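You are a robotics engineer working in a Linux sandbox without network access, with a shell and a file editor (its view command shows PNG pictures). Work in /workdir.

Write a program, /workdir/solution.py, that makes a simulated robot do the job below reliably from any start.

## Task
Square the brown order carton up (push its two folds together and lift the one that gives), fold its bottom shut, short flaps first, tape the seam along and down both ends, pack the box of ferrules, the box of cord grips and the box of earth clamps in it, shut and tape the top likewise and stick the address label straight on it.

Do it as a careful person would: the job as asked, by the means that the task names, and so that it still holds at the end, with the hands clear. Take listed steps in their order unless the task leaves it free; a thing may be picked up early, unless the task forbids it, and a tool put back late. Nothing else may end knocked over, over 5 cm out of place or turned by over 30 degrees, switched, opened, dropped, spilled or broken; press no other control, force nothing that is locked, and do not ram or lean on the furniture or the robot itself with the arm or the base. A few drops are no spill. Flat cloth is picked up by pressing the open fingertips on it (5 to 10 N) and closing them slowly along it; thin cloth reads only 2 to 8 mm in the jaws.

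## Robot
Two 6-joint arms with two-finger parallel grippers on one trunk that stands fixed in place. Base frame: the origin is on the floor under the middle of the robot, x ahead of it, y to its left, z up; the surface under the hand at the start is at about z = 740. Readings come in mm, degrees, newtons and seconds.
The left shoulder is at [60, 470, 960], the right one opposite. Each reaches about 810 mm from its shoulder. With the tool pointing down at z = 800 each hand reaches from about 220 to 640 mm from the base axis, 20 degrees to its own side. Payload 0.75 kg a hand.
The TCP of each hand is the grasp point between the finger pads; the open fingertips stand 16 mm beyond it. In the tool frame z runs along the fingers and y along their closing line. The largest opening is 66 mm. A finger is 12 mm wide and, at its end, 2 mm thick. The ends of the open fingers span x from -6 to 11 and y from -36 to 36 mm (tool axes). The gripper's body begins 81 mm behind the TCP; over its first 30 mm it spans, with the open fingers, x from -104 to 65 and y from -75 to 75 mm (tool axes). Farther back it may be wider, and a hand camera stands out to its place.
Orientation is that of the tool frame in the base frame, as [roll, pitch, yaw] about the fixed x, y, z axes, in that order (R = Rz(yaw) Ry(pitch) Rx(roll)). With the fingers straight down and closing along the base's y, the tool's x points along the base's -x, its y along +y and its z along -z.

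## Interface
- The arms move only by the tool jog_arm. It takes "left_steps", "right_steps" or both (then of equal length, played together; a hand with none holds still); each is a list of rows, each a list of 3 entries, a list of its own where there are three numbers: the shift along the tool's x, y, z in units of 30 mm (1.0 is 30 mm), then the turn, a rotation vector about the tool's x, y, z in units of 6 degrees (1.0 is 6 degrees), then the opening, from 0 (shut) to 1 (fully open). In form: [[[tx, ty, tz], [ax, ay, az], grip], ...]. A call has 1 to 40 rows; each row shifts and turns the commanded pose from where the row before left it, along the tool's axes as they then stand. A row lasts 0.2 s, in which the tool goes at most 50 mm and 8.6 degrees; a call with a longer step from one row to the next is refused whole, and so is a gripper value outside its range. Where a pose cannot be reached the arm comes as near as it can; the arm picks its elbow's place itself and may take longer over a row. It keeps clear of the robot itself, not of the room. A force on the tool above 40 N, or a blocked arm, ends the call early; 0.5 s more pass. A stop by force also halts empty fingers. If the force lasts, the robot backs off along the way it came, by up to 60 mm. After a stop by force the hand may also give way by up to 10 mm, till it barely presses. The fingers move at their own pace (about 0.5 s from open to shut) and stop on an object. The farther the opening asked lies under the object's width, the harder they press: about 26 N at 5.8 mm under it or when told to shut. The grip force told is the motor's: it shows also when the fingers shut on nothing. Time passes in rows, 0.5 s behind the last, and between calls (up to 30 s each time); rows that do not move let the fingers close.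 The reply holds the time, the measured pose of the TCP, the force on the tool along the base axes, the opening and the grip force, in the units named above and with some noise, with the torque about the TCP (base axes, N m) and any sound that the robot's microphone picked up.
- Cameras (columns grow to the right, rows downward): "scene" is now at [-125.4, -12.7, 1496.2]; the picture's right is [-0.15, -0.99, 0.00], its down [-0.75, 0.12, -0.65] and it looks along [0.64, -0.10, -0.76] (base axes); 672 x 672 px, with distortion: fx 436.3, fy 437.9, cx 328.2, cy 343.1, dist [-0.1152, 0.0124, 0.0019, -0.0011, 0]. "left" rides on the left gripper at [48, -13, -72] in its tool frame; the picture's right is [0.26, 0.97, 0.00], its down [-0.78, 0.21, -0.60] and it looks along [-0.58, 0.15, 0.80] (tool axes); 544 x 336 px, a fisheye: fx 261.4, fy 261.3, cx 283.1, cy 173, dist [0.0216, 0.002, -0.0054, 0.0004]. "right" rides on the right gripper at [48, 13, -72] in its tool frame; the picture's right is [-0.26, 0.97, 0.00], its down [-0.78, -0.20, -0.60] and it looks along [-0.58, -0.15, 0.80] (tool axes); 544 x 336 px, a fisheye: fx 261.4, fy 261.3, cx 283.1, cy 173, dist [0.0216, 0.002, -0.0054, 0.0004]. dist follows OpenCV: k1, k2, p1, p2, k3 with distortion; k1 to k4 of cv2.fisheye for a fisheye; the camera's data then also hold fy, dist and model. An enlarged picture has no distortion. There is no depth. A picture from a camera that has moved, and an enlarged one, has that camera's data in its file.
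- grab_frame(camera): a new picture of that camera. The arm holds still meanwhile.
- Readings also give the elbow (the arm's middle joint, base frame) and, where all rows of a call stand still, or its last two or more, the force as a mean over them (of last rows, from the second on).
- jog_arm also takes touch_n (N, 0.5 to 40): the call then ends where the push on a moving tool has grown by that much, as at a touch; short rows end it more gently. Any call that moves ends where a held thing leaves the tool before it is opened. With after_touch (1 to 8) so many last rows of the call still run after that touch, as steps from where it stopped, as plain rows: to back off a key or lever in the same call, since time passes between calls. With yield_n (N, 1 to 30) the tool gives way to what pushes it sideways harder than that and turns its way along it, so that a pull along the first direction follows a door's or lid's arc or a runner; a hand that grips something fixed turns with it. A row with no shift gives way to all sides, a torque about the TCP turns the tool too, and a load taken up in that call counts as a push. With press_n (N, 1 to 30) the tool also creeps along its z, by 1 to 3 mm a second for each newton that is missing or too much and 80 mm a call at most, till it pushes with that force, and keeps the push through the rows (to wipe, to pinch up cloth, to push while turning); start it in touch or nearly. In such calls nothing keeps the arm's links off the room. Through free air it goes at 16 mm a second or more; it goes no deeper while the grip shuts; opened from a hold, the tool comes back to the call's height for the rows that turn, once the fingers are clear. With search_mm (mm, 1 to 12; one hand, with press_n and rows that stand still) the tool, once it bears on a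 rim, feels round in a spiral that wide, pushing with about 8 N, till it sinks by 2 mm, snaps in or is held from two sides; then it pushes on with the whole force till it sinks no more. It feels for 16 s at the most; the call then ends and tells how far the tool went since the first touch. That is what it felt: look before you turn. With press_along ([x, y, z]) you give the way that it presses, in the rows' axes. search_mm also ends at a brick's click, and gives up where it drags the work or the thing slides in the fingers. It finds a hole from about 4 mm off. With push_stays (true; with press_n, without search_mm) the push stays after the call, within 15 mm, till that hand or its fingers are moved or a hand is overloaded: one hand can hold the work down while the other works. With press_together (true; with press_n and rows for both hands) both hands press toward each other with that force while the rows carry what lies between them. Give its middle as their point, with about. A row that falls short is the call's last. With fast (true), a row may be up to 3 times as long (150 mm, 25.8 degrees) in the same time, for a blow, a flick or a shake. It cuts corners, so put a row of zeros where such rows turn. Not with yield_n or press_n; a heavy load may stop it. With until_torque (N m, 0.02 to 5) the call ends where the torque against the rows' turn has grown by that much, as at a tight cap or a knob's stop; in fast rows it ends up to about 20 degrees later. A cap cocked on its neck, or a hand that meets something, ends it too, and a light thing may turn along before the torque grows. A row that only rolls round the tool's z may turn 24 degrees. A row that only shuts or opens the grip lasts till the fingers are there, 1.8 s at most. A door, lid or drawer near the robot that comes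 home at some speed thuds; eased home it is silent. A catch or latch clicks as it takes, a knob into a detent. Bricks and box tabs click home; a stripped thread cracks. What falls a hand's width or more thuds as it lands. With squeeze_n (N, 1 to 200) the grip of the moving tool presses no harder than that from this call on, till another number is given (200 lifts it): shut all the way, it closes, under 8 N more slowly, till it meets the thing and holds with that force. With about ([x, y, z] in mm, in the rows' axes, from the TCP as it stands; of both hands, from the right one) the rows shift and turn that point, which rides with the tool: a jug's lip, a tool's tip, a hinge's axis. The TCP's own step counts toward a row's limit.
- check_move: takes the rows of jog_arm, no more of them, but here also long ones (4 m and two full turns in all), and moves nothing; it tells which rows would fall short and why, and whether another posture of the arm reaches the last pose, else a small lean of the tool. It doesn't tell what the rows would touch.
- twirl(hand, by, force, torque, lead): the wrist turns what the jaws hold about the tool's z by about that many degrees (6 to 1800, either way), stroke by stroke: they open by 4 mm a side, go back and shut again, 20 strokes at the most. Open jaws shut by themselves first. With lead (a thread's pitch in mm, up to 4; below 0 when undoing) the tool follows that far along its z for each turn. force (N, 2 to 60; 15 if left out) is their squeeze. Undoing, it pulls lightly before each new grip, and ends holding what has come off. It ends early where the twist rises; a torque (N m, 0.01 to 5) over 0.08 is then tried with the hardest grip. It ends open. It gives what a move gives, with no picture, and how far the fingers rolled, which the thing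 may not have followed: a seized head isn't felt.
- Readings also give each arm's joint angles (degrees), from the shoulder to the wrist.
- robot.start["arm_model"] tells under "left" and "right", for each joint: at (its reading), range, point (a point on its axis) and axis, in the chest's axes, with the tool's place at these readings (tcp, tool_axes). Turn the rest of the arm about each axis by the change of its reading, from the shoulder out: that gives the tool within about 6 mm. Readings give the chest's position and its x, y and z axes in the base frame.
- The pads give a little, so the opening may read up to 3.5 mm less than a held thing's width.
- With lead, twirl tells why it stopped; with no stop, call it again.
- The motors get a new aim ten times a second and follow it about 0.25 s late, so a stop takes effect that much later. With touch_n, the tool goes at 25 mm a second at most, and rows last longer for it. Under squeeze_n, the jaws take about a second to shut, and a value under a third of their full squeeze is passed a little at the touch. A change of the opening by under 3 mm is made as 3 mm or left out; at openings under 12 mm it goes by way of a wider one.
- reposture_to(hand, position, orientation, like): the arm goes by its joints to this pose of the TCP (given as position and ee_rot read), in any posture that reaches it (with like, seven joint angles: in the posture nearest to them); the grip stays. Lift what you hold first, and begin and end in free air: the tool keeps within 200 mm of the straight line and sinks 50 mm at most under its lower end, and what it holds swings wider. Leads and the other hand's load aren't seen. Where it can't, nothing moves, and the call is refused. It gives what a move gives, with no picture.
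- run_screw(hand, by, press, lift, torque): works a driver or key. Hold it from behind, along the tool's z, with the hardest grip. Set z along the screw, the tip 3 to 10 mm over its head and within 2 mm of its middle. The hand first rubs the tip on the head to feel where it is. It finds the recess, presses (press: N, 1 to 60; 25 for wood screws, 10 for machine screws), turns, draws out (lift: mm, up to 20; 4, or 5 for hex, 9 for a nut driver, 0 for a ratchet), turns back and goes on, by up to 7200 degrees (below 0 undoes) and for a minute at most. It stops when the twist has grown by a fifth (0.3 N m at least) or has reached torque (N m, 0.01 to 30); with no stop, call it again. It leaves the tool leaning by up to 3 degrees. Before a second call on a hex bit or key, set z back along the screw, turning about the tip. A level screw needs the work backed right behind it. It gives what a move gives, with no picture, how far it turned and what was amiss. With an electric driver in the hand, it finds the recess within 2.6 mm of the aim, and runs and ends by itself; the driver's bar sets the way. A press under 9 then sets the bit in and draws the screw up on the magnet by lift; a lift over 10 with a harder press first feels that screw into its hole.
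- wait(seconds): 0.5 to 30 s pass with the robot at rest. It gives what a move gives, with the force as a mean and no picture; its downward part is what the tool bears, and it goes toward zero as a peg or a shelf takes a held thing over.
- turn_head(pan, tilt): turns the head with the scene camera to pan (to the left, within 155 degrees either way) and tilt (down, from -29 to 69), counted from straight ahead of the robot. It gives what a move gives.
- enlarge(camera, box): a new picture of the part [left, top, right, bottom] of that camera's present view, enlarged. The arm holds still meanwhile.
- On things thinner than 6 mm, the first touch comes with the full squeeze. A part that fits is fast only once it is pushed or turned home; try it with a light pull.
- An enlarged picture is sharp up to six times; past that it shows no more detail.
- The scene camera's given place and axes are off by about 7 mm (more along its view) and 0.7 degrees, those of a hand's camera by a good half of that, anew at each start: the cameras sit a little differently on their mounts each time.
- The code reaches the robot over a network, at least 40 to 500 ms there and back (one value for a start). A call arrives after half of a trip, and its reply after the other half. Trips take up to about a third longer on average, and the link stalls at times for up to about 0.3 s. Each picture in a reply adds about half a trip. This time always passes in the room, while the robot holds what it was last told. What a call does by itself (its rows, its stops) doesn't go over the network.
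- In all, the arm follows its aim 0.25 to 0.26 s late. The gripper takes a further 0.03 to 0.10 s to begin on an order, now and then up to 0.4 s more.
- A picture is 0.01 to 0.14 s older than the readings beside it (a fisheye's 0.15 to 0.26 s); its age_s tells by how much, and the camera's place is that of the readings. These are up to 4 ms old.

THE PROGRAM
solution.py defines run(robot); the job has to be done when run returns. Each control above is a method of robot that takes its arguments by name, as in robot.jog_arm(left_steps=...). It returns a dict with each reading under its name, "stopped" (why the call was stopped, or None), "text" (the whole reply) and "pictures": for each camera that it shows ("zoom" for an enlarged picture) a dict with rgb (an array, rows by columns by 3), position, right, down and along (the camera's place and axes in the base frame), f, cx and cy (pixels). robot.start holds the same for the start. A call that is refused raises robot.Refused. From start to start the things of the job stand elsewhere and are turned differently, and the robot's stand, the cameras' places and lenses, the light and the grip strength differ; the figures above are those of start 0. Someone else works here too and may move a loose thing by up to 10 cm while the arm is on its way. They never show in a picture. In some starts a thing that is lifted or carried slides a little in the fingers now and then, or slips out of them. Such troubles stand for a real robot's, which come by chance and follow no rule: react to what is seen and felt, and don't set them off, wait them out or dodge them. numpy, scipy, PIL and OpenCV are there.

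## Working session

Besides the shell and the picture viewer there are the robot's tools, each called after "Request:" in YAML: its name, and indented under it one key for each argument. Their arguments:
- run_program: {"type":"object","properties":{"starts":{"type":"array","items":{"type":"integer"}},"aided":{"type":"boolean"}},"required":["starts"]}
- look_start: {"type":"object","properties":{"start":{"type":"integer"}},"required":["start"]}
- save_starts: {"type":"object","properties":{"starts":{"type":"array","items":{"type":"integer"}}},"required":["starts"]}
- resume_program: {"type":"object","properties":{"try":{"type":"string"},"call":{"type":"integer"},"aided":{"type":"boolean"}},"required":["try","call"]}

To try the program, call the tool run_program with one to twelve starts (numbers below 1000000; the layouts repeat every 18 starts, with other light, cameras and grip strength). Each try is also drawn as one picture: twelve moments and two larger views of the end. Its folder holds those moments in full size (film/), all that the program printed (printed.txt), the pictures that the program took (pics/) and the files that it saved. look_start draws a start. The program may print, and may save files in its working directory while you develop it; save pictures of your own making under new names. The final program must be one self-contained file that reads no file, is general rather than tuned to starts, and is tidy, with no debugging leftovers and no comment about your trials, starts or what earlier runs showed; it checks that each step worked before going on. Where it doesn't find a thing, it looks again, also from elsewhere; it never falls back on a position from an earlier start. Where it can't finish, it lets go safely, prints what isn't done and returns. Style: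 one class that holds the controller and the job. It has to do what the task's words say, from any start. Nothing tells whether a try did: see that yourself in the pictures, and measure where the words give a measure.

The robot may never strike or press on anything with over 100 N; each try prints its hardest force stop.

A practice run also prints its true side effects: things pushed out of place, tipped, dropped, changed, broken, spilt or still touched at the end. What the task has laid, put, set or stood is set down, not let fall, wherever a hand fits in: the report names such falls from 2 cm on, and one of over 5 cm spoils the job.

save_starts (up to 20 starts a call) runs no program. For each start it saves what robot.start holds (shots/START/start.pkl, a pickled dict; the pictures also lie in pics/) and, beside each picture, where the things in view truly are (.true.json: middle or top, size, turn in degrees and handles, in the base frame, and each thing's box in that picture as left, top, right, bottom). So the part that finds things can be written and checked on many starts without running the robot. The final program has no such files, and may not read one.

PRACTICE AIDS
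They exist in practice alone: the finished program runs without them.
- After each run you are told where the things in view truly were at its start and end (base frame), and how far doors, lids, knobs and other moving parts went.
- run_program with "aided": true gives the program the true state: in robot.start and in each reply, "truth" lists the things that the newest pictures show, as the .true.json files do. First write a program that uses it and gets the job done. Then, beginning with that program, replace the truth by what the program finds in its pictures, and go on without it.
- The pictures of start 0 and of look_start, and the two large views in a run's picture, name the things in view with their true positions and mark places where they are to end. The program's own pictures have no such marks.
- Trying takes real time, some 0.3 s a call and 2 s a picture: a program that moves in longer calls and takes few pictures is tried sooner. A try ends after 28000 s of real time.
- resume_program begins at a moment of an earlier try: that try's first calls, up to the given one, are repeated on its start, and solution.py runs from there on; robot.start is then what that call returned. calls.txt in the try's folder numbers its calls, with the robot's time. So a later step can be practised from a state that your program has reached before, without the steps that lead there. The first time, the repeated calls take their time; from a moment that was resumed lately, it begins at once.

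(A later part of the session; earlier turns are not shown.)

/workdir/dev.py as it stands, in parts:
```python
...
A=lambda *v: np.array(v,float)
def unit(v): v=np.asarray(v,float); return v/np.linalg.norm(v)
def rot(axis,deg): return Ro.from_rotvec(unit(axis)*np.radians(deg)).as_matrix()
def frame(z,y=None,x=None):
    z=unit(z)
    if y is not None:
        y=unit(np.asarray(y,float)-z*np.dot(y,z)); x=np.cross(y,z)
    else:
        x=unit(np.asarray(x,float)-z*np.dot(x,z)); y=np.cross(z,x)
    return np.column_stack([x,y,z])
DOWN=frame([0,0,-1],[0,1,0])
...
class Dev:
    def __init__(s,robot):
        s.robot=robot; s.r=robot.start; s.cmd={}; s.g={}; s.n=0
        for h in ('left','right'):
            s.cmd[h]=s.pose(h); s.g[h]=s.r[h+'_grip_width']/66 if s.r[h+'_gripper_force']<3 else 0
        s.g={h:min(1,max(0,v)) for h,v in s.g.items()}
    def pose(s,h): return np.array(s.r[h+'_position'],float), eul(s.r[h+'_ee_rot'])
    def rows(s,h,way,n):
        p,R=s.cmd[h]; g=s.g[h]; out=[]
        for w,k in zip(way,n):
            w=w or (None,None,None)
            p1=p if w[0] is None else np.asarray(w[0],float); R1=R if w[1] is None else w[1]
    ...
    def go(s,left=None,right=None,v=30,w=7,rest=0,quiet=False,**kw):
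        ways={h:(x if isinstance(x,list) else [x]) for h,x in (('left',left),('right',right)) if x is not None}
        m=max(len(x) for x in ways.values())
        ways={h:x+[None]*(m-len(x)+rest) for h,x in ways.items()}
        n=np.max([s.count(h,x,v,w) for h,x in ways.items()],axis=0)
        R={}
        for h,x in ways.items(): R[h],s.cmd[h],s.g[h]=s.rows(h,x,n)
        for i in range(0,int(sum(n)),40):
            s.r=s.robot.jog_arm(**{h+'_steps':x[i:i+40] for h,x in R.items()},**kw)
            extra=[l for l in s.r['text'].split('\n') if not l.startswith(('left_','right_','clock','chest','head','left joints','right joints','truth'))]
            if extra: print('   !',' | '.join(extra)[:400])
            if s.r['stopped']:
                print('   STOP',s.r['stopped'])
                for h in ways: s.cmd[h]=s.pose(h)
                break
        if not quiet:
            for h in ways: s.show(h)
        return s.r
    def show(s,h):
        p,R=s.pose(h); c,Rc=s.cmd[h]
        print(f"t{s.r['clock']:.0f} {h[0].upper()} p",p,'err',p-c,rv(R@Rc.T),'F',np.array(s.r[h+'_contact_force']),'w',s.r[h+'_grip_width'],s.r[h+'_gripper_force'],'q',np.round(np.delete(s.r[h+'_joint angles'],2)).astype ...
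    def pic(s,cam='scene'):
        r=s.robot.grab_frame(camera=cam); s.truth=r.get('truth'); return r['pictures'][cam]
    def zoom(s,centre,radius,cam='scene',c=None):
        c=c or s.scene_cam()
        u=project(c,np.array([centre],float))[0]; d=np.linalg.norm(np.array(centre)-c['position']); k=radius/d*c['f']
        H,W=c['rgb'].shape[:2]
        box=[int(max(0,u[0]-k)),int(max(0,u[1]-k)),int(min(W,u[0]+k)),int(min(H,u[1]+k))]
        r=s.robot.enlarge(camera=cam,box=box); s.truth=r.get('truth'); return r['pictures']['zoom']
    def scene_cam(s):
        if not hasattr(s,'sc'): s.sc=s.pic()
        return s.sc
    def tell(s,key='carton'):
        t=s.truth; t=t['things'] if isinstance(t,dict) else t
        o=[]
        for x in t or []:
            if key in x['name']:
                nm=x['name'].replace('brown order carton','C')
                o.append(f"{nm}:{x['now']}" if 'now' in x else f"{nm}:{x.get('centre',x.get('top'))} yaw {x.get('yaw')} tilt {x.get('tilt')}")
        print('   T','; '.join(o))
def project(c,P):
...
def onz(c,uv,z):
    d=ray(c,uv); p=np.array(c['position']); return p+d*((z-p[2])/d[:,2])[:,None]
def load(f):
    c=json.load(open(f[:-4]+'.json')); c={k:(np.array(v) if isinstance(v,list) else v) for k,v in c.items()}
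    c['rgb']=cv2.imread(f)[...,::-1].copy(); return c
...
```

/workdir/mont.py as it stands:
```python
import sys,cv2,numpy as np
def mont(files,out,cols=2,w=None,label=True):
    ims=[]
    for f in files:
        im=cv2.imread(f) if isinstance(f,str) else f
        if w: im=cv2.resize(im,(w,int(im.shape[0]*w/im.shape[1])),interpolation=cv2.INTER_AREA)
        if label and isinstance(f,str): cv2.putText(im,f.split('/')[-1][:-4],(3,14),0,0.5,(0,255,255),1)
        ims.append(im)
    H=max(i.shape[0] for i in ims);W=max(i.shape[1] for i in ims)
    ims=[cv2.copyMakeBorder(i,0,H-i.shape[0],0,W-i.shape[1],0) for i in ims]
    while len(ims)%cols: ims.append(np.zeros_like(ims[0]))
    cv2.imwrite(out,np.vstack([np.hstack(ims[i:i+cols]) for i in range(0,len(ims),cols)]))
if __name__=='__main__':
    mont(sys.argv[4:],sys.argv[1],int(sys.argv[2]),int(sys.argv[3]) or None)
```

View /workdir/v/a.png

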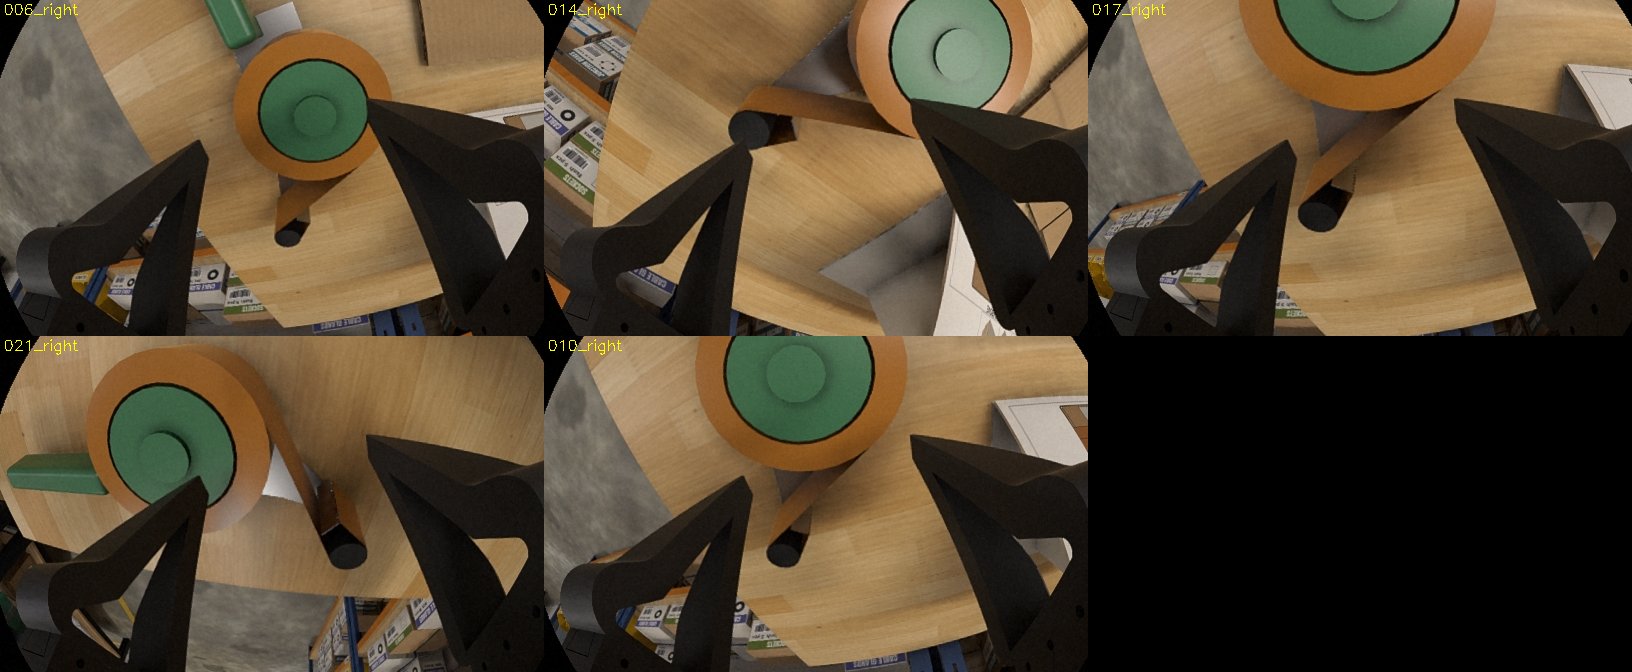

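View /workdir/v/b.png

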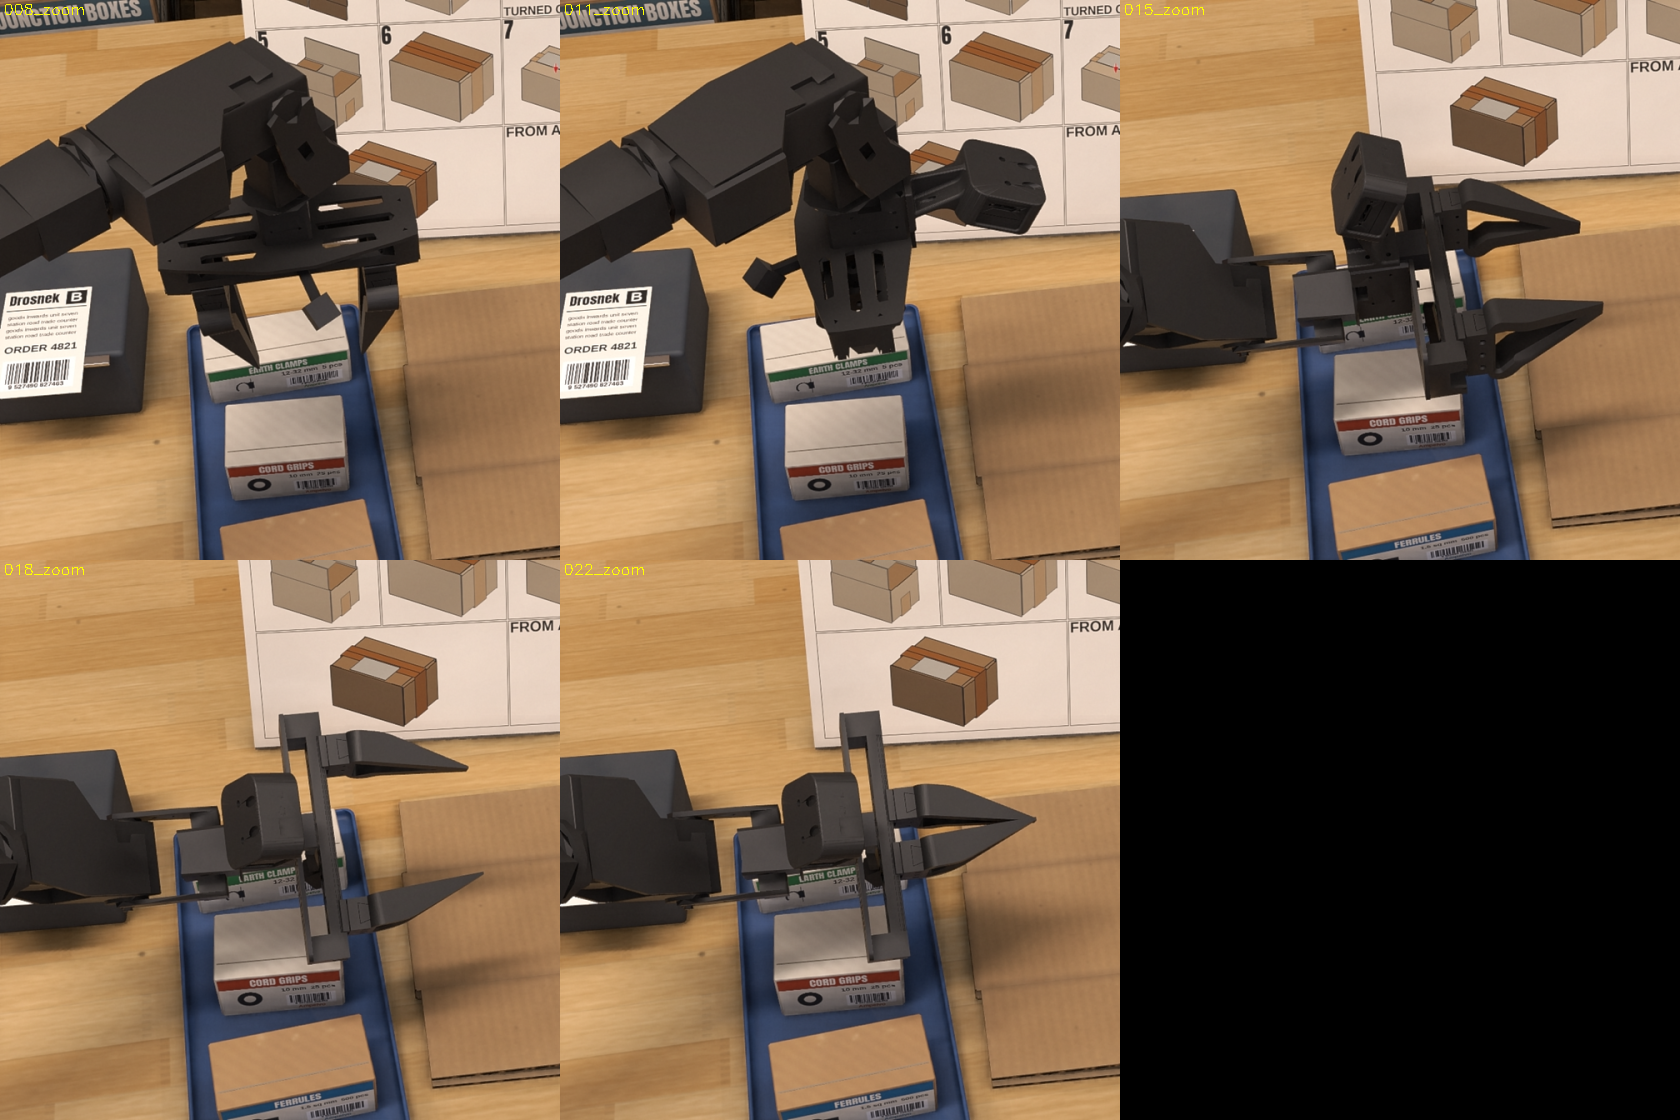

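```bash
cd /workdir; cat >> dev.py <<'EOF'
LIM=A([-175,175],[-104,70],[2,178],[-175,175],[-105,126],[-175,175])
def fk(h,q):
    sg=1 if h=='right' else -1
    R=rot([0,0,1],sg*q[0]); p=A(60,-470*sg,960)
    R=R@rot([0,1,0],q[1]); e=p+R@A(60,0,300)
    R=R@rot([0,1,0],q[2]-90); w=e+R@A(300,0,0)
    R=R@rot([1,0,0],sg*q[3])@rot([0,1,0],q[4])@rot([1,0,0],sg*q[5])
    T=R@np.column_stack([[0,0,-1],[0,1,0],[1,0,0]])
    return w+199.7*T[:,2],T,e,w
def ik(h,p,T,flip=False):
    sg=1 if h=='right' else -1
    w=np.asarray(p,float)-199.7*T[:,2]-A(60,-470*sg,960)
    az=np.degrees(np.arctan2(w[1],w[0])); r=np.hypot(w[0],w[1]); D=np.hypot(r,w[2]); a=np.hypot(60,300)
    if D>a+300-0.5: return None
    el=np.degrees(np.arctan2(w[2],r)); b=np.degrees(np.arccos((a*a+D*D-300**2)/(2*a*D))); g=np.degrees(np.arccos((a*a+300**2-D*D)/(2*a*300)))
    q2=90-(el+b)-np.degrees(np.arctan2(60,300)); pitch=-(el+b)+(180-g); q3=pitch-q2+90
    M=(rot([0,0,1],az)@rot([0,1,0],pitch)).T@T@np.column_stack([[0,0,-1],[0,1,0],[1,0,0]]).T
    q4,q5,q6=Ro.from_matrix(M).as_euler('XYX',degrees=True)
    if flip: q4,q5,q6=(q4+360)%360-180,-q5,(q6+360)%360-180
    return A(sg*az,q2,q3,sg*q4,q5,sg*q6)
def ok(h,p,T):
    q=ik(h,p,T)
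    return q is not None and bool(np.all((q>LIM[:,0])&(q<LIM[:,1])))
def truth(s,name):
    t=s['truth']; t=t['things'] if isinstance(t,dict) else t
    return next((x for x in t if x['name']==name),None)
EOF
python3 - <<'EOF'
import re
s=open('/workdir/dev.py').read()
s=s.replace("""            if s.r['stopped']:
                print('   STOP',s.r['stopped'])""","""            if s.r['stopped'] or 'out of reach' in s.r['text']:
                print('   STOP',s.r['stopped'])""")
open('/workdir/dev.py','w').write(s)
EOF
python3 -c "
from dev import *
print(fk('left',[52.71,19.94,73.95,0,87.07,52.48])[:2]); print(fk('right',[19.09, 13.13,81.52, 0.04, 86.15, 19.04])[:2])
print(ik('left',[380,-100,900],frame([0,-1,0],x=[0,0,-1])))
c=load('shots/0/pics/000_scene.png')
for z in (833,): print(onz(c,[[100,495],[600,420],[540,480],[545,430]],z))
print(onz(c,[[630,415],[500,235],[10,380]],740))
"
cat > solution.py <<'EOF'
import sys; sys.path.insert(0,'/workdir')
from dev import *
import time
def run(robot):
    d=Dev(robot); t0=time.time()
    c=A(414,-98,740); u=A(np.cos(np.radians(-88)),np.sin(np.radians(-88)),0); Z=A(0,0,1)
    Lf=c-100*u; Rf=c+240*u
    t=np.radians(20)
    RL=frame(u*np.sin(t)-Z*np.cos(t),x=-u); RR=frame(-u*np.sin(t)-Z*np.cos(t),x=u)
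    tip=lambda p,R: (p-16*R[:,2],R)
    d.go(left=tip(Lf-18*u+100*Z,RL),right=tip(Rf+18*u+100*Z,RR))
    d.go(left=tip(Lf-18*u+20*Z,RL),right=tip(Rf+18*u+20*Z,RR),rest=2)
    d.zoom(c+70*u+40*Z,250)
    for h,p,R in (('left',Lf-18*u,RL),('right',Rf+18*u,RR)):
        d.go(**{h:tip(p-10*Z,R)},v=3,touch_n=4)
        d.go(**{h:(d.cmd[h][0]+2*Z,None)},rest=2)
    d.zoom(c+70*u+40*Z,250); d.tell()
    pl,pr=d.cmd['left'][0],d.cmd['right'][0]
    for k in (8,12,16,20):
        d.go(left=(pl+k*u,None),right=(pr-k*u,None),v=3,rest=2)
    d.zoom(c+70*u+40*Z,250); d.tell()
    pl,pr=d.cmd['left'][0],d.cmd['right'][0]
    for th in (10,20,40,60,80):
        a=np.radians(th)
        d.go(right=(pr-140*(1-np.cos(a))*u+140*np.sin(a)*Z,None),v=6,rest=2)
        d.zoom(c+70*u+40*Z,250); d.tell()
    print(time.time()-t0)
EOF
```

```text
(array([ 335.5,  108.3, 1001.5]), array([[-1.,  0., -0.],
       [ 0.,  1.,  0.],
       [ 0.,  0., -1.]]))
(array([ 459.5, -331.6, 1014.5]), array([[-1., -0., -0.],
       [-0.,  1., -0.],
       [ 0., -0., -1.]]))
[  49.2   50.5   82.4  128.2   56.4 -144.9]
[[ 173.3  309.3  833. ]
 [ 174.9 -559.3  833. ]
 [  90.3 -395.1  833. ]
 [ 175.  -445.1  833. ]]
[[ 215.4 -711.3  740. ]
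 [ 845.7 -680.7  740. ]
 [ 511.3  615.   740. ]]
```

Request:
run_program:
  starts: [9]
  aided: true

```text
start 9: the program ran to its end; ended at 36 s after 24 calls; force stops 0; side effects: none; picture: runs/004_start9/film.png
truly, at the start (base frame, mm): brown order carton middle [414.0, -98.0, 742.0], turned -88.0 degrees; box of ferrules middle [299.0, 115.0, 765.0], turned -87.0 degrees; brown order carton inside top [365.0, -99.0, 813.0], turned -88.0 degrees; box of cord grips middle [391.0, 115.0, 766.0], turned -94.0 degrees; box of earth clamps middle [483.0, 115.0, 764.0], turned -88.0 degrees; address label middle [495.0, 262.0, 815.0], turned -91.0 degrees; brown order carton left bottom flap middle [326.0, -70.0, 748.0], turned to 0.0 degrees (shut 90.0, open 0.0); brown order carton front bottom flap middle [323.0, -100.0, 742.0], turned to 0.0 degrees (shut 90.0, open 0.0); brown order carton left wall middle [413.0, -67.0, 748.0], turned to 2.0 degrees (shut 90.0, open 0.0); brown order carton back bottom flap middle [327.0, -240.0, 751.0], turned to 0.0 degrees (shut 90.0, open 0.0); order tray middle [391.0, 115.0, 745.0], turned -90.0 degrees; brown order carton back wall middle [419.0, -237.0, 751.0], turned to 178.0 degrees (shut 90.0, open 0.0); brown order carton left top flap middle [501.0, -65.0, 748.0], turned to 0.0 degrees (shut 90.0, open 0.0); brown order carton front top flap middle [506.0, -95.0, 742.0], turned to 0.0 degrees (shut 90.0, open 0.0); brown order carton back top flap middle [510.0, -235.0, 751.0], turned to 0.0 degrees (shut 90.0, open 0.0); label feeder middle [528.0, 262.0, 777.0], turned -91.0 degrees
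truly, at the end (base frame, mm): brown order carton middle [425.0, -89.0, 742.0], turned -88.0 degrees; box of ferrules middle [299.0, 115.0, 765.0], turned -87.0 degrees; brown order carton inside top [375.0, -91.0, 813.0], turned -88.0 degrees; box of cord grips middle [391.0, 115.0, 766.0], turned -94.0 degrees; box of earth clamps middle [483.0, 115.0, 764.0], turned -88.0 degrees; address label middle [495.0, 262.0, 815.0], turned -91.0 degrees; brown order carton left wall middle [424.0, -58.0, 748.0], turned to 2.0 degrees (shut 90.0, open 0.0); order tray middle [391.0, 115.0, 745.0], turned -90.0 degrees; brown order carton left top flap middle [511.0, -55.0, 748.0], turned to -0.0 degrees (shut 90.0, open 0.0); brown order carton left bottom flap middle [336.0, -62.0, 748.0], turned to -0.7 degrees (shut 90.0, open 0.0); brown order carton front top flap middle [516.0, -85.0, 742.0], turned to 0.5 degrees (shut 90.0, open 0.0); brown order carton front bottom flap middle [333.0, -92.0, 742.0], turned to 1.0 degrees (shut 90.0, open 0.0); brown order carton right wall middle [432.0, -259.0, 744.0], turned to 2.0 degrees (shut 90.0, open 0.0); brown order carton back wall middle [430.0, -228.0, 751.0], turned to 178.0 degrees (shut 90.0, open 0.0); brown order carton right top flap middle [519.0, -255.0, 745.0], turned to 1.0 degrees (shut 90.0, open 0.0); brown order carton back top flap middle [522.0, -225.0, 751.0], turned to -1.1 degrees (shut 90.0, open 0.0)
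truly, parts that move: brown order carton left bottom flap turns from 90 (shut) to 0 (open) degrees: 0 at the start, -0.7 to 0 on the way, -0.7 at the end; brown order carton front bottom flap turns from 90 (shut) to 0 (open) degrees: 0 at the start, 0 to 1 on the way, 1 at the end; brown order carton left wall turns from 90 (shut) to 0 (open) degrees: 2 at the start, 2 to 2 on the way, 2 at the end; brown order carton back bottom flap turns from 90 (shut) to 0 (open) degrees: 0 at the start, 0 to 0.1 on the way, 0.1 at the end; brown order carton back wall turns from 90 (shut) to 0 (open) degrees: 178 at the start, 178 to 178 on the way, 178 at the end; brown order carton left top flap turns from 90 (shut) to 0 (open) degrees: 0 at the start, 0 to 0 on the way, -0 at the end; brown order carton front top flap turns from 90 (shut) to 0 (open) degrees: 0 at the start, 0 to 0.5 on the way, 0.5 at the end; brown order carton back top flap turns from 90 (shut) to 0 (open) degrees: 0 at the start, -1.1 to 0 on the way, -1.1 at the end
 left bottom flap:0.0; C right bottom flap:-0.0; C front top flap:0.0; C front bottom flap:0.0; C back top flap:0.0
t24 R p [ 422.  -344.4  777.5] err [-0.7 -9.5 -4.2] [-0.5  0.5 -0.6] F [ 1.3 -3.1 -6.1] w 66.0 0.1 q [   9   26  116   32   40 -109]
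   T C:[416.0, -96.0, 748.0] yaw -89.0 tilt 3; C inside:[366.0, -93.0, 819.0] yaw -89.0 tilt None; C left wall:2.0; C back wall:178.0; C left top flap:0.0; C left bottom flap:0.0; C right bottom flap:-0.0; C front top flap:0.0; C front bottom flap:0.0; C back top flap:0.0
t26 R p [ 421.9 -341.8  801.5] err [ -0.6 -13.2  -3.8] [-0.7  0.6 -0.7] F [ 0.3 -5.7 -5.4] w 65.9 0.1 q [   9   23  116   30   43 -105]
   T C:[416.0, -96.0, 755.0] yaw -89.0 tilt 7; C inside:[366.0, -88.0, 826.0] yaw -89.0 tilt None; C left wall:2.0; C left top flap:0.0; C back wall:178.0; C left bottom flap:0.0; C right bottom flap:-0.0; C front top flap:0.0; C front bottom flap:0.0; C back top flap:0.0
t30 R p [ 428.3 -331.6  843.1] err [  6.6 -27.3  -4.3] [-1.3 -0.1 -1.1] F [  0.5 -11.7  -2. ] w 65.9 0.1 q [ 11  18 113  26  49 -98]
   T C:[418.0, -92.0, 767.0] yaw -88.0 tilt 15; C inside:[368.0, -76.0, 836.0] yaw -88.0 tilt None; C left wall:2.0; C left top flap:0.0; C left bottom flap:0.0; C back wall:178.0; C right bottom flap:-0.0; C front top flap:0.0; C front bottom flap:0.0; C back top flap:0.0; C back bottom flap:0.0
t33 R p [ 440.3 -316.7  877.8] err [ 19.9 -49.6  -0.8] [-2.1 -1.5 -2.2] F [  0.4 -20.6   3.3] w 65.6 0.0 q [ 13  15 108  23  52 -91]
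   T C:[423.0, -85.0, 777.0] yaw -86.0 tilt 21; C inside:[372.0, -63.0, 844.0] yaw -86.0 tilt None; C left wall:2.0; C left top flap:0.0; C left bottom flap:0.0; C back wall:178.0; C right bottom flap:-0.0; C front top flap:0.0; C front bottom flap:0.0; C back top flap:0.0; C back bottom flap:0.0
   ! stops so far: 1 | stopped in row 5 (right hand): the arm was blocked (hand on something outside); the commanded pose is now the measured one
   STOP stopped in row 5 (right hand): the arm was blocked (hand on something outside); the commanded pose is now the measured one
t35 R p [ 448.  -310.5  887.8] err [0. 0. 0.] [0. 0. 0.] F [2.5 1.2 1.7] w 66.0 0.1 q [ 14  15 106  22  53 -89]
   T C:[425.0, -89.0, 742.0] yaw -88.0 tilt 0; C inside:[375.0, -91.0, 813.0] yaw -88.0 tilt None; C left wall:2.0; C left top flap:-0.0; C left bottom flap:-0.7; C front top flap:0.5; C front bottom flap:1.0; C back wall:178.0; C back top flap:-1.1; C right bottom flap:-0.1; C back bottom flap:0.1
64.25639224052429
```

```bash
cd /workdir; head -32 runs/004_start9/printed.txt | cut -c1-250; python3 mont.py v/a.png 4 420 runs/004_start9/pics/*_zoom.png; cat runs/004_start9/calls.txt | tr '\n' ';'
```

```text
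t4 L p [407.1  26.7 856.3] err [-2.6  1.3  1.3] [0.2 0.3 0.1] F [-7.3  7.9  1.2] w 66.0 0.0 q [ 47  38  74  16  54 -48]
t4 R p [ 420.2 -358.9  855.2] err [-3.   2.4  0.2] [0.6 0.1 0. ] F [-7.1  0.4  0.6] w 66.0 0.0 q [   6   15  115   26   52 -102]
t5 L p [411.7  22.9 780. ] err [ 2.  -2.5  5. ] [-0.4 -0.2 -0. ] F [-0.6  1.1  1.9] w 66.0 0.1 q [ 47  46  75  19  44 -53]
t5 R p [ 424.5 -358.   779.2] err [1.3 3.3 4.2] [ 0.9 -0.2  0.2] F [ 2.  -0.3  3.3] w 66.0 0.1 q [   6   26  116   33   41 -112]
   ! stopped in row 10 (left hand): the force on the tool changed by as much as was asked; the commanded pose now lies on the row's line, as far along as the tool got
   STOP stopped in row 10 (left hand): the force on the tool changed by as much as was asked; the commanded pose now lies on the row's line, as far along as the tool got
t9 L p [411.5  24.  758.4] err [0. 0. 0.] [0. 0. 0.] F [ 2.5 -2.8 -0.2] w 65.9 0.0 q [ 47  49  75  19  42 -54]
t10 L p [411.1  24.3 758.4] err [-0.4  0.3 -2. ] [0.1 0.1 0.3] F [ 7.7 -7.9 -0.6] w 65.8 0.0 q [ 47  49  75  19  42 -53]
   ! stopped in row 10 (right hand): the force on the tool changed by as much as was asked; the commanded pose now lies on the row's line, as far along as the tool got
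   STOP stopped in row 10 (right hand): the force on the tool changed by as much as was asked; the commanded pose now lies on the row's line, as far along as the tool got
t13 R p [ 423.5 -357.   755.4] err [0. 0. 0.] [0. 0. 0.] F [ 1.1  0.5 -1.4] w 66.0 0.0 q [   7   30  116   35   38 -115]
t14 R p [ 422.4 -357.1  756. ] err [-1.1 -0.1 -1.4] [-0.1  0.5 -0. ] F [ 0.6  0.3 -4. ] w 66.0 0.1 q [   7   30  116   35   38 -114]
   T C:[414.0, -98.0, 742.0] yaw -88.0 tilt 0; C inside:[365.0, -99.0, 813.0] yaw -88.0 tilt None; C left wall:2.0; C back wall:178.0; C left bottom flap:0.0; C left top flap:0.0; C right bottom flap:-0.0; C back top flap:0.0; C front bottom flap:0.0
t16 L p [412.1  19.1 761.2] err [0.3 3.1 0.8] [-0.1 -0.   0.1] F [-7.2  7.1  3.1] w 66.0 0.0 q [ 48  49  74  19  43 -53]
t16 R p [ 420.6 -351.1  756.1] err [-2.6 -2.1 -1.3] [-0.1  0.9 -0.4] F [ 3.2 -0.5 -3.4] w 66.0 0.0 q [   8   30  116   35   38 -113]
t18 L p [413.4  13.6 761.4] err [1.5 1.6 1. ] [-0.2  0.1  0.3] F [-7.1  8.1  1.3] w 66.0 0.1 q [ 48  50  72  19  44 -52]
t18 R p [ 420.  -347.5  756.2] err [-3.1 -2.5 -1.2] [-0.1  0.9 -0.2] F [ 1.4  0.8 -2.8] w 66.0 0.1 q [   8   30  116   35   38 -113]
t20 L p [414.   10.5 762.1] err [1.9 2.5 1.7] [-0.1 -0.   0.3] F [-7.3  7.4  2.4] w 66.0 0.1 q [ 48  50  71  18  44 -51]
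t20 R p [ 420.4 -345.5  756.5] err [-2.5 -4.5 -0.9] [-0.2  0.8 -0.3] F [ 1.8 -1.4 -3. ] w 66.0 0.0 q [   8   30  116   35   38 -112]
t21 L p [415.6   8.9 762.9] err [3.4 4.9 2.5] [0. 0. 0.] F [-8.1 11.2  5. ] w 66.0 0.0 q [ 48  51  70  18  45 -51]
t21 R p [ 420.7 -345.   756.7] err [-2.1 -8.  -0.7] [-0.2  0.7 -0.5] F [-2.1 -4.7 -2.2] w 66.0 0.0 q [   8   30  116   35   38 -112]
   T C:[415.0, -96.0, 742.0] yaw -89.0 tilt 0; C inside:[366.0, -97.0, 813.0] yaw -89.0 tilt None; C left wall:2.0; C back wall:178.0; C left top flap:0.0; C left bottom flap:0.0; C right bottom flap:-0.0; C front top flap:0.0; C front bottom flap:0.
t24 R p [ 422.  -344.4  777.5] err [-0.7 -9.5 -4.2] [-0.5  0.5 -0.6] F [ 1.3 -3.1 -6.1] w 66.0 0.1 q [   9   26  116   32   40 -109]
   T C:[416.0, -96.0, 748.0] yaw -89.0 tilt 3; C inside:[366.0, -93.0, 819.0] yaw -89.0 tilt None; C left wall:2.0; C back wall:178.0; C left top flap:0.0; C left bottom flap:0.0; C right bottom flap:-0.0; C front top flap:0.0; C front bottom flap:0.
t26 R p [ 421.9 -341.8  801.5] err [ -0.6 -13.2  -3.8] [-0.7  0.6 -0.7] F [ 0.3 -5.7 -5.4] w 65.9 0.1 q [   9   23  116   30   43 -105]
   T C:[416.0, -96.0, 755.0] yaw -89.0 tilt 7; C inside:[366.0, -88.0, 826.0] yaw -89.0 tilt None; C left wall:2.0; C left top flap:0.0; C back wall:178.0; C left bottom flap:0.0; C right bottom flap:-0.0; C front top flap:0.0; C front bottom flap:0.
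t30 R p [ 428.3 -331.6  843.1] err [  6.6 -27.3  -4.3] [-1.3 -0.1 -1.1] F [  0.5 -11.7  -2. ] w 65.9 0.1 q [ 11  18 113  26  49 -98]
   T C:[418.0, -92.0, 767.0] yaw -88.0 tilt 15; C inside:[368.0, -76.0, 836.0] yaw -88.0 tilt None; C left wall:2.0; C left top flap:0.0; C left bottom flap:0.0; C back wall:178.0; C right bottom flap:-0.0; C front top flap:0.0; C front bottom flap:0
t33 R p [ 440.3 -316.7  877.8] err [ 19.9 -49.6  -0.8] [-2.1 -1.5 -2.2] F [  0.4 -20.6   3.3] w 65.6 0.0 q [ 13  15 108  23  52 -91]
   T C:[423.0, -85.0, 777.0] yaw -86.0 tilt 21; C inside:[372.0, -63.0, 844.0] yaw -86.0 tilt None; C left wall:2.0; C left top flap:0.0; C left bottom flap:0.0; C back wall:178.0; C right bottom flap:-0.0; C front top flap:0.0; C front bottom flap:0
   ! stops so far: 1 | stopped in row 5 (right hand): the arm was blocked (hand on something outside); the commanded pose is now the measured one
   STOP stopped in row 5 (right hand): the arm was blocked (hand on something outside); the commanded pose is now the measured one
1 3.7 s jog_arm;2 5.4 s jog_arm;3 5.7 s grab_frame;4 6.0 s enlarge;5 8.9 s jog_arm;6 10.2 s jog_arm;7 13.0 s jog_arm;8 14.4 s jog_arm;9 14.6 s enlarge;10 16.5 s jog_arm;11 18.1 s jog_arm;12 19.7 s jog_arm;13 21.2 s jog_arm;14 21.5 s enlarge;15 23.8 s jog_arm;16 24.0 s enlarge;17 26.2 s jog_arm;18 26.5 s enlarge;19 29.6 s jog_arm;20 29.9 s enlarge;21 33.0 s jog_arm;22 33.2 s enlarge;23 35.1 s jog_arm;24 35.3 s enlarge;
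```

View /workdir/v/a.png

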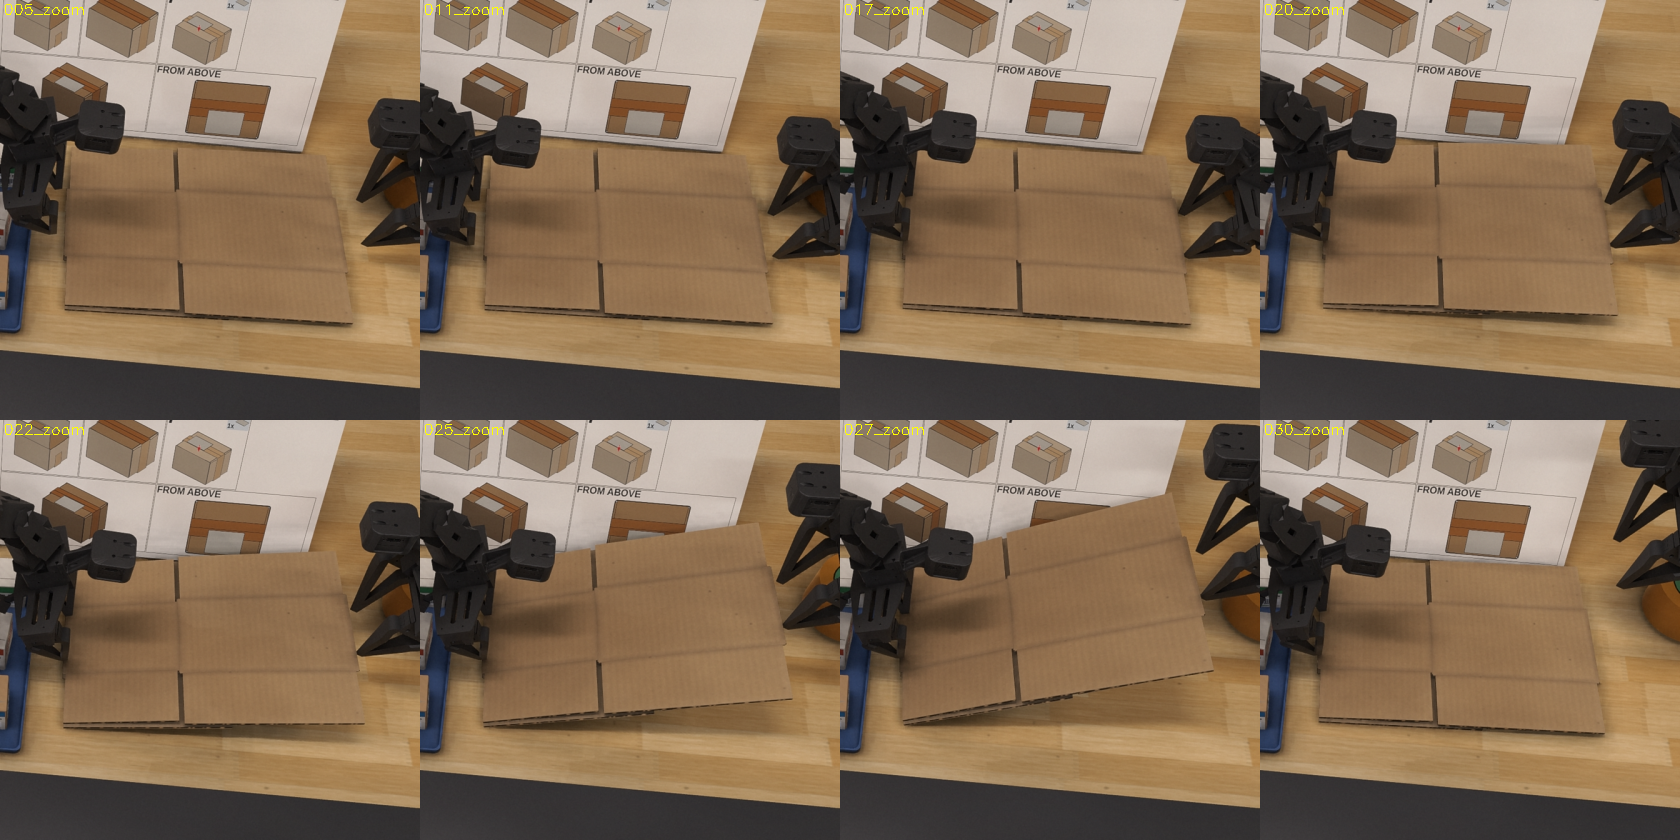

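```bash
cd /workdir; python3 - <<'EOF'
s=open('/workdir/dev.py').read()
s=s.replace("""        s.g={h:min(1,max(0,v)) for h,v in s.g.items()}
""","""        s.g={h:min(1,max(0,v)) for h,v in s.g.items()}
        f=s.key()
        if os.path.exists(f): s.cmd,s.g=pickle.load(open(f,'rb')); print('state restored')
    def key(s): return '/workdir/states/%.1f_%.0f_%.0f.pkl'%(s.r['clock'],s.r['left_position'][1],s.r['right_position'][0])
    def keep(s): pickle.dump((s.cmd,s.g),open(s.key(),'wb'))
""")
s=s.replace("""        if not quiet:
            for h in ways: s.show(h)
""","""        if not quiet:
            for h in ways: s.show(h)
        if 'press_n' in kw or 'yield_n' in kw:
            for h in ways: s.cmd[h]=s.pose(h)
        s.keep()
""")
s=s.replace("""                print('   STOP',s.r['stopped'])
""","")
s=s.replace("' | '.join(extra)[:400]","' | '.join(extra).replace('the force on the tool changed by as much as was asked; the commanded pose now lies on the row\\'s line, as far along as the tool got','touch')[:300]")
s=s.replace("""        print('   T','; '.join(o))""","""        print('   T','; '.join(sorted(x for x in o if 'inside' not in x)).replace('C ','').replace('bottom flap','B').replace('top flap','T').replace('.0',''))""")
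open('/workdir/dev.py','w').write(s)
EOF
mkdir -p states
cat > solution.py <<'EOF'
import sys; sys.path.insert(0,'/workdir')
from dev import *
import time
def run(robot):
    d=Dev(robot); t0=time.time()
    c=A(414,-98,740); u=A(np.cos(np.radians(-88)),np.sin(np.radians(-88)),0); Z=A(0,0,1)
    for f in (15,22,30):
        d.go(left=(None,None),right=(None,None),rest=20,press_n=f,press_together=True)
        d.zoom(c+70*u+40*Z,250); d.tell()
    print(time.time()-t0)
EOF
```

```text
(no output)
```

Request:
resume_program:
  try: "004_start9"
  call: 13
  aided: true

```text
start 9: the program ran to its end; ended at 34 s after 7 calls; force stops 1, the hardest at 40 N; side effects: oc carton right is still touched; oc carton left is still touched; picture: runs/005_start9/film.png
truly, at the start (base frame, mm): brown order carton middle [414.0, -98.0, 742.0], turned -88.0 degrees; box of ferrules middle [299.0, 115.0, 765.0], turned -87.0 degrees; brown order carton inside top [365.0, -99.0, 813.0], turned -88.0 degrees; box of cord grips middle [391.0, 115.0, 766.0], turned -94.0 degrees; box of earth clamps middle [483.0, 115.0, 764.0], turned -88.0 degrees; address label middle [495.0, 262.0, 815.0], turned -91.0 degrees; brown order carton left bottom flap middle [326.0, -70.0, 748.0], turned to 0.0 degrees (shut 90.0, open 0.0); brown order carton front bottom flap middle [323.0, -100.0, 742.0], turned to 0.0 degrees (shut 90.0, open 0.0); brown order carton left wall middle [413.0, -67.0, 748.0], turned to 2.0 degrees (shut 90.0, open 0.0); brown order carton back bottom flap middle [327.0, -240.0, 751.0], turned to 0.0 degrees (shut 90.0, open 0.0); order tray middle [391.0, 115.0, 745.0], turned -90.0 degrees; brown order carton back wall middle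 [419.0, -237.0, 751.0], turned to 178.0 degrees (shut 90.0, open 0.0); brown order carton left top flap middle [501.0, -65.0, 748.0], turned to 0.0 degrees (shut 90.0, open 0.0); brown order carton front top flap middle [506.0, -95.0, 742.0], turned to 0.0 degrees (shut 90.0, open 0.0); brown order carton back top flap middle [510.0, -235.0, 751.0], turned to 0.0 degrees (shut 90.0, open 0.0); label feeder middle [528.0, 262.0, 777.0], turned -91.0 degrees
truly, at the end (base frame, mm): brown order carton middle [439.0, -104.0, 742.0], turned -92.0 degrees; box of ferrules middle [299.0, 115.0, 765.0], turned -87.0 degrees; brown order carton inside top [390.0, -103.0, 813.0], turned -92.0 degrees; box of cord grips middle [391.0, 115.0, 766.0], turned -94.0 degrees; box of earth clamps middle [483.0, 115.0, 764.0], turned -88.0 degrees; address label middle [495.0, 262.0, 815.0], turned -91.0 degrees; brown order carton left wall middle [440.0, -74.0, 748.0], turned to 2.0 degrees (shut 90.0, open 0.0); brown order carton right wall middle [434.0, -274.0, 744.0], turned to 2.0 degrees (shut 90.0, open 0.0); brown order carton back wall middle [435.0, -244.0, 751.0], turned to 178.0 degrees (shut 90.0, open 0.0); brown order carton left top flap middle [528.0, -77.0, 748.0], turned to 0.0 degrees (shut 90.0, open 0.0); brown order carton right top flap middle [522.0, -277.0, 744.0], turned to -0.0 degrees (shut 90.0, open 0.0); brown order carton left bottom flap middle [353.0, -72.0, 748.0], turned to 0.0 degrees (shut 90.0, open 0.0); brown order carton right bottom flap middle [347.0, -272.0, 744.0], turned to -0.0 degrees (shut 90.0, open 0.0); green tape gun middle [474.0, -473.0, 769.0], turned 14.0 degrees; order tray middle [391.0, 115.0, 745.0], turned -90.0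 degrees; brown order carton front top flap middle [531.0, -107.0, 742.0], turned to 0.1 degrees (shut 90.0, open 0.0)
truly, parts that move: brown order carton left bottom flap turns from 90 (shut) to 0 (open) degrees: 0 at the start, 0 to 0 on the way, 0 at the end; brown order carton front bottom flap turns from 90 (shut) to 0 (open) degrees: 0 at the start, 0 to 0.1 on the way, 0.1 at the end; brown order carton left wall turns from 90 (shut) to 0 (open) degrees: 2 at the start, 2 to 2 on the way, 2 at the end; brown order carton back bottom flap turns from 90 (shut) to 0 (open) degrees: 0 at the start, 0 to 0 on the way, 0 at the end; brown order carton back wall turns from 90 (shut) to 0 (open) degrees: 178 at the start, 178 to 178 on the way, 178 at the end; brown order carton left top flap turns from 90 (shut) to 0 (open) degrees: 0 at the start, 0 to 0 on the way, 0 at the end; brown order carton front top flap turns from 90 (shut) to 0 (open) degrees: 0 at the start, 0 to 0.1 on the way, 0.1 at the end; brown order carton back top flap turns from 90 (shut) to 0 (open) degrees: 0 at the start, -0.1 to 0 on the way, -0.1 at the end
t26 L p [429.3   4.  762.9] err [13.6 -4.9  0.1] [ 1.1 -0.5 -1. ] F [-12.3  24.7  12.7] w 66.0 0.0 q [ 48  54  64  16  49 -51]
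t26 R p [ 427.8 -348.1  757.2] err [ 6.9 -3.   0.7] [-0.9 -1.5  0.6] F [ -1.6 -16.4   0.1] w 65.9 0.1 q [   8   30  116   34   37 -112]
   T back T:0; back wall:178; front B:0.1; front T:0; left B:0; left T:0; left wall:2; right B:-0; C:[426, -101, 742] yaw -90 tilt 0
t32 L p [441.6   1.9 763.1] err [12.3 -2.1  0.2] [ 0.6 -0.5  0.1] F [-12.4  30.5  15.6] w 66.0 0.1 q [ 47  56  59  15  51 -50]
t32 R p [ 433.3 -349.6  757.9] err [ 5.5 -1.5  0.7] [-0.5 -0.9 -0.2] F [ -3.1 -23.6   0.7] w 66.0 0.1 q [   8   30  115   33   36 -112]
   T back T:0; back wall:178; front B:0.1; front T:0; left B:0; left T:0; left wall:2; right B:-0; C:[437, -104, 742] yaw -91 tilt 0
   ! stops so far: 1, the hardest at 40 N | stopped in row 2 (left hand): the force on the tool passed its limit at 40 N (the readings are from after the stop); the commanded pose is now the measured one
t33 L p [444.7   1.1 763.8] err [0. 0. 0.] [0. 0. 0.] F [ 8.  -7.6  2.3] w 66.0 0.0 q [ 47  56  59  15  51 -50]
t33 R p [ 433.4 -350.5  758.2] err [0. 0. 0.] [0. 0. 0.] F [ 1.3 -1.5  0.3] w 66.0 0.1 q [   8   30  115   33   36 -111]
   T back T:-0.1; back wall:178; front B:0.1; front T:0.1; left B:0; left T:0; left wall:2; right B:-0; C:[439, -104, 742] yaw -92 tilt 0
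38.28960180282593
```

```bash
cd /workdir; cat > solution.py <<'EOF'
import sys; sys.path.insert(0,'/workdir')
from dev import *
import time
def run(robot):
    d=Dev(robot); t0=time.time()
    d.go(left=([300,300,1050],DOWN))
    c=d.scene_cam(); eye=c['position']
    p=A(330,-130,1020); al=unit(p-eye); z=unit(np.cross([0,0,1],al))
    out=[]
    for R,g in ((frame(z,x=al),1),(frame(z,x=al),0),(frame(z,y=al),0),(frame(z,y=al),1)):
        print(ik('right',p,R))
        d.go(right=(p,R,g),rest=4)
        a=d.zoom(p-35*z,70); b=d.zoom(p-90*z,140); h=d.pic('right')
        out.append((a,b,h,d.pose('right')))
    pickle.dump(out,open('hand.pkl','wb'))
    print(time.time()-t0)
EOF
```

```text
(no output)
```

Request:
run_program:
  starts: [9]

```text
start 9: the program ran to its end; ended at 14 s after 18 calls; force stops 0; side effects: none; picture: runs/006_start9/film.png
truly, at the start (base frame, mm): brown order carton middle [414.0, -98.0, 742.0], turned -88.0 degrees; box of ferrules middle [299.0, 115.0, 765.0], turned -87.0 degrees; brown order carton inside top [365.0, -99.0, 813.0], turned -88.0 degrees; box of cord grips middle [391.0, 115.0, 766.0], turned -94.0 degrees; box of earth clamps middle [483.0, 115.0, 764.0], turned -88.0 degrees; address label middle [495.0, 262.0, 815.0], turned -91.0 degrees; brown order carton left bottom flap middle [326.0, -70.0, 748.0], turned to 0.0 degrees (shut 90.0, open 0.0); brown order carton front bottom flap middle [323.0, -100.0, 742.0], turned to 0.0 degrees (shut 90.0, open 0.0); brown order carton left wall middle [413.0, -67.0, 748.0], turned to 2.0 degrees (shut 90.0, open 0.0); brown order carton back bottom flap middle [327.0, -240.0, 751.0], turned to 0.0 degrees (shut 90.0, open 0.0); order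 tray middle [391.0, 115.0, 745.0], turned -90.0 degrees; brown order carton back wall middle [419.0, -237.0, 751.0], turned to 178.0 degrees (shut 90.0, open 0.0); brown order carton left top flap middle [501.0, -65.0, 748.0], turned to 0.0 degrees (shut 90.0, open 0.0); brown order carton front top flap middle [506.0, -95.0, 742.0], turned to 0.0 degrees (shut 90.0, open 0.0); brown order carton back top flap middle [510.0, -235.0, 751.0], turned to 0.0 degrees (shut 90.0, open 0.0); label feeder middle [528.0, 262.0, 777.0], turned -91.0 degrees
truly, at the end (base frame, mm): brown order carton middle [414.0, -98.0, 742.0], turned -88.0 degrees; box of ferrules middle [299.0, 115.0, 765.0], turned -87.0 degrees; brown order carton inside top [365.0, -99.0, 813.0], turned -88.0 degrees; box of cord grips middle [391.0, 115.0, 766.0], turned -94.0 degrees; box of earth clamps middle [483.0, 115.0, 764.0], turned -88.0 degrees; address label middle [495.0, 262.0, 815.0], turned -91.0 degrees; brown order carton left bottom flap middle [326.0, -70.0, 748.0], turned to 0.0 degrees (shut 90.0, open 0.0); brown order carton front bottom flap middle [323.0, -100.0, 742.0], turned to 0.0 degrees (shut 90.0, open 0.0); brown order carton left wall middle [413.0, -67.0, 748.0], turned to 2.0 degrees (shut 90.0, open 0.0); brown order carton back bottom flap middle [327.0, -240.0, 751.0], turned to 0.0 degrees (shut 90.0, open 0.0); brown order carton back wall middle [419.0, -237.0, 751.0], turned to 178.0 degrees (shut 90.0, open 0.0); brown order carton left top flap middle [501.0, -65.0, 748.0], turned to 0.0 degrees (shut 90.0, open 0.0); brown order carton front top flap middle [506.0, -95.0, 742.0], turned to 0.0 degrees (shut 90.0, open 0.0); brown order carton back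 top flap middle [510.0, -235.0, 751.0], turned to 0.0 degrees (shut 90.0, open 0.0); label feeder middle [528.0, 262.0, 777.0], turned -91.0 degrees; order tray middle [391.0, 115.0, 745.0], turned -90.0 degrees
truly, parts that move: brown order carton left bottom flap turns from 90 (shut) to 0 (open) degrees: 0 at the start, 0 to 0 on the way, 0 at the end; brown order carton front bottom flap turns from 90 (shut) to 0 (open) degrees: 0 at the start, 0 to 0 on the way, 0 at the end; brown order carton left wall turns from 90 (shut) to 0 (open) degrees: 2 at the start, 2 to 2 on the way, 2 at the end; brown order carton back bottom flap turns from 90 (shut) to 0 (open) degrees: 0 at the start, 0 to 0 on the way, 0 at the end; brown order carton back wall turns from 90 (shut) to 0 (open) degrees: 178 at the start, 178 to 178 on the way, 178 at the end; brown order carton left top flap turns from 90 (shut) to 0 (open) degrees: 0 at the start, 0 to 0 on the way, 0 at the end; brown order carton front top flap turns from 90 (shut) to 0 (open) degrees: 0 at the start, 0 to 0 on the way, 0 at the end; brown order carton back top flap turns from 90 (shut) to 0 (open) degrees: 0 at the start, 0 to 0 on the way, 0 at the end
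t2 L p [ 300.7  298.8 1047.9] err [ 0.7 -1.2 -2.1] [-0.1  0.2 -0.2] F [ 4.3 -2.8  2.3] w 66.0 0.0 q [ 35 -12 105   0  87  35]
[ 34.7   3.  139.  134.2  61.4 159.3]
   ! right hand out of reach, approached as far as the arm can: row 15 (row 15: joint 4 at its end (1 is at the shoulder); short by 2.0 mm and 4.0 degrees)
t6 R p [ 330.5 -120.5 1009.1] err [0. 0. 0.] [0. 0. 0.] F [2.6 4.1 0.2] w 66.0 0.1 q [  53   -7  137 -176   20  151]
[ 34.7   3.  139.  134.2  61.4 159.3]
   ! right hand out of reach, approached as far as the arm can: row 1 (row 1: joint 4 at its end (1 is at the shoulder); short by 2.0 mm and 6.0 degrees)
t8 R p [ 330.2 -120.4 1010.6] err [0. 0. 0.] [0. 0. 0.] F [ 2.7  3.3 -0.1] w 0.0 25.1 q [  53   -7  137 -176   21  151]
[ 34.7   3.  139.  134.2  61.4  69.3]
   ! right hand out of reach, approached as far as the arm can: row 4 (row 4: joint 4 at its end (1 is at the shoulder); short by 3.0 mm and 7.0 degrees)
t11 R p [ 328.  -121.6 1016.7] err [0. 0. 0.] [0. 0. 0.] F [0.7 1.4 2.9] w 0.0 25.9 q [  53   -6  140 -176   31  132]
[ 34.7   3.  139.  134.2  61.4  69.3]
   ! right hand out of reach, approached as far as the arm can: row 2 (row 2: joint 4 at its end (1 is at the shoulder); short by 3.0 mm and 7.0 degrees)
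t13 R p [ 328.  -121.2 1016.7] err [0. 0. 0.] [0. 0. 0.] F [0.5 0.8 3.6] w 66.0 0.1 q [  54   -5  140 -176   35  125]
44.07579064369202
```

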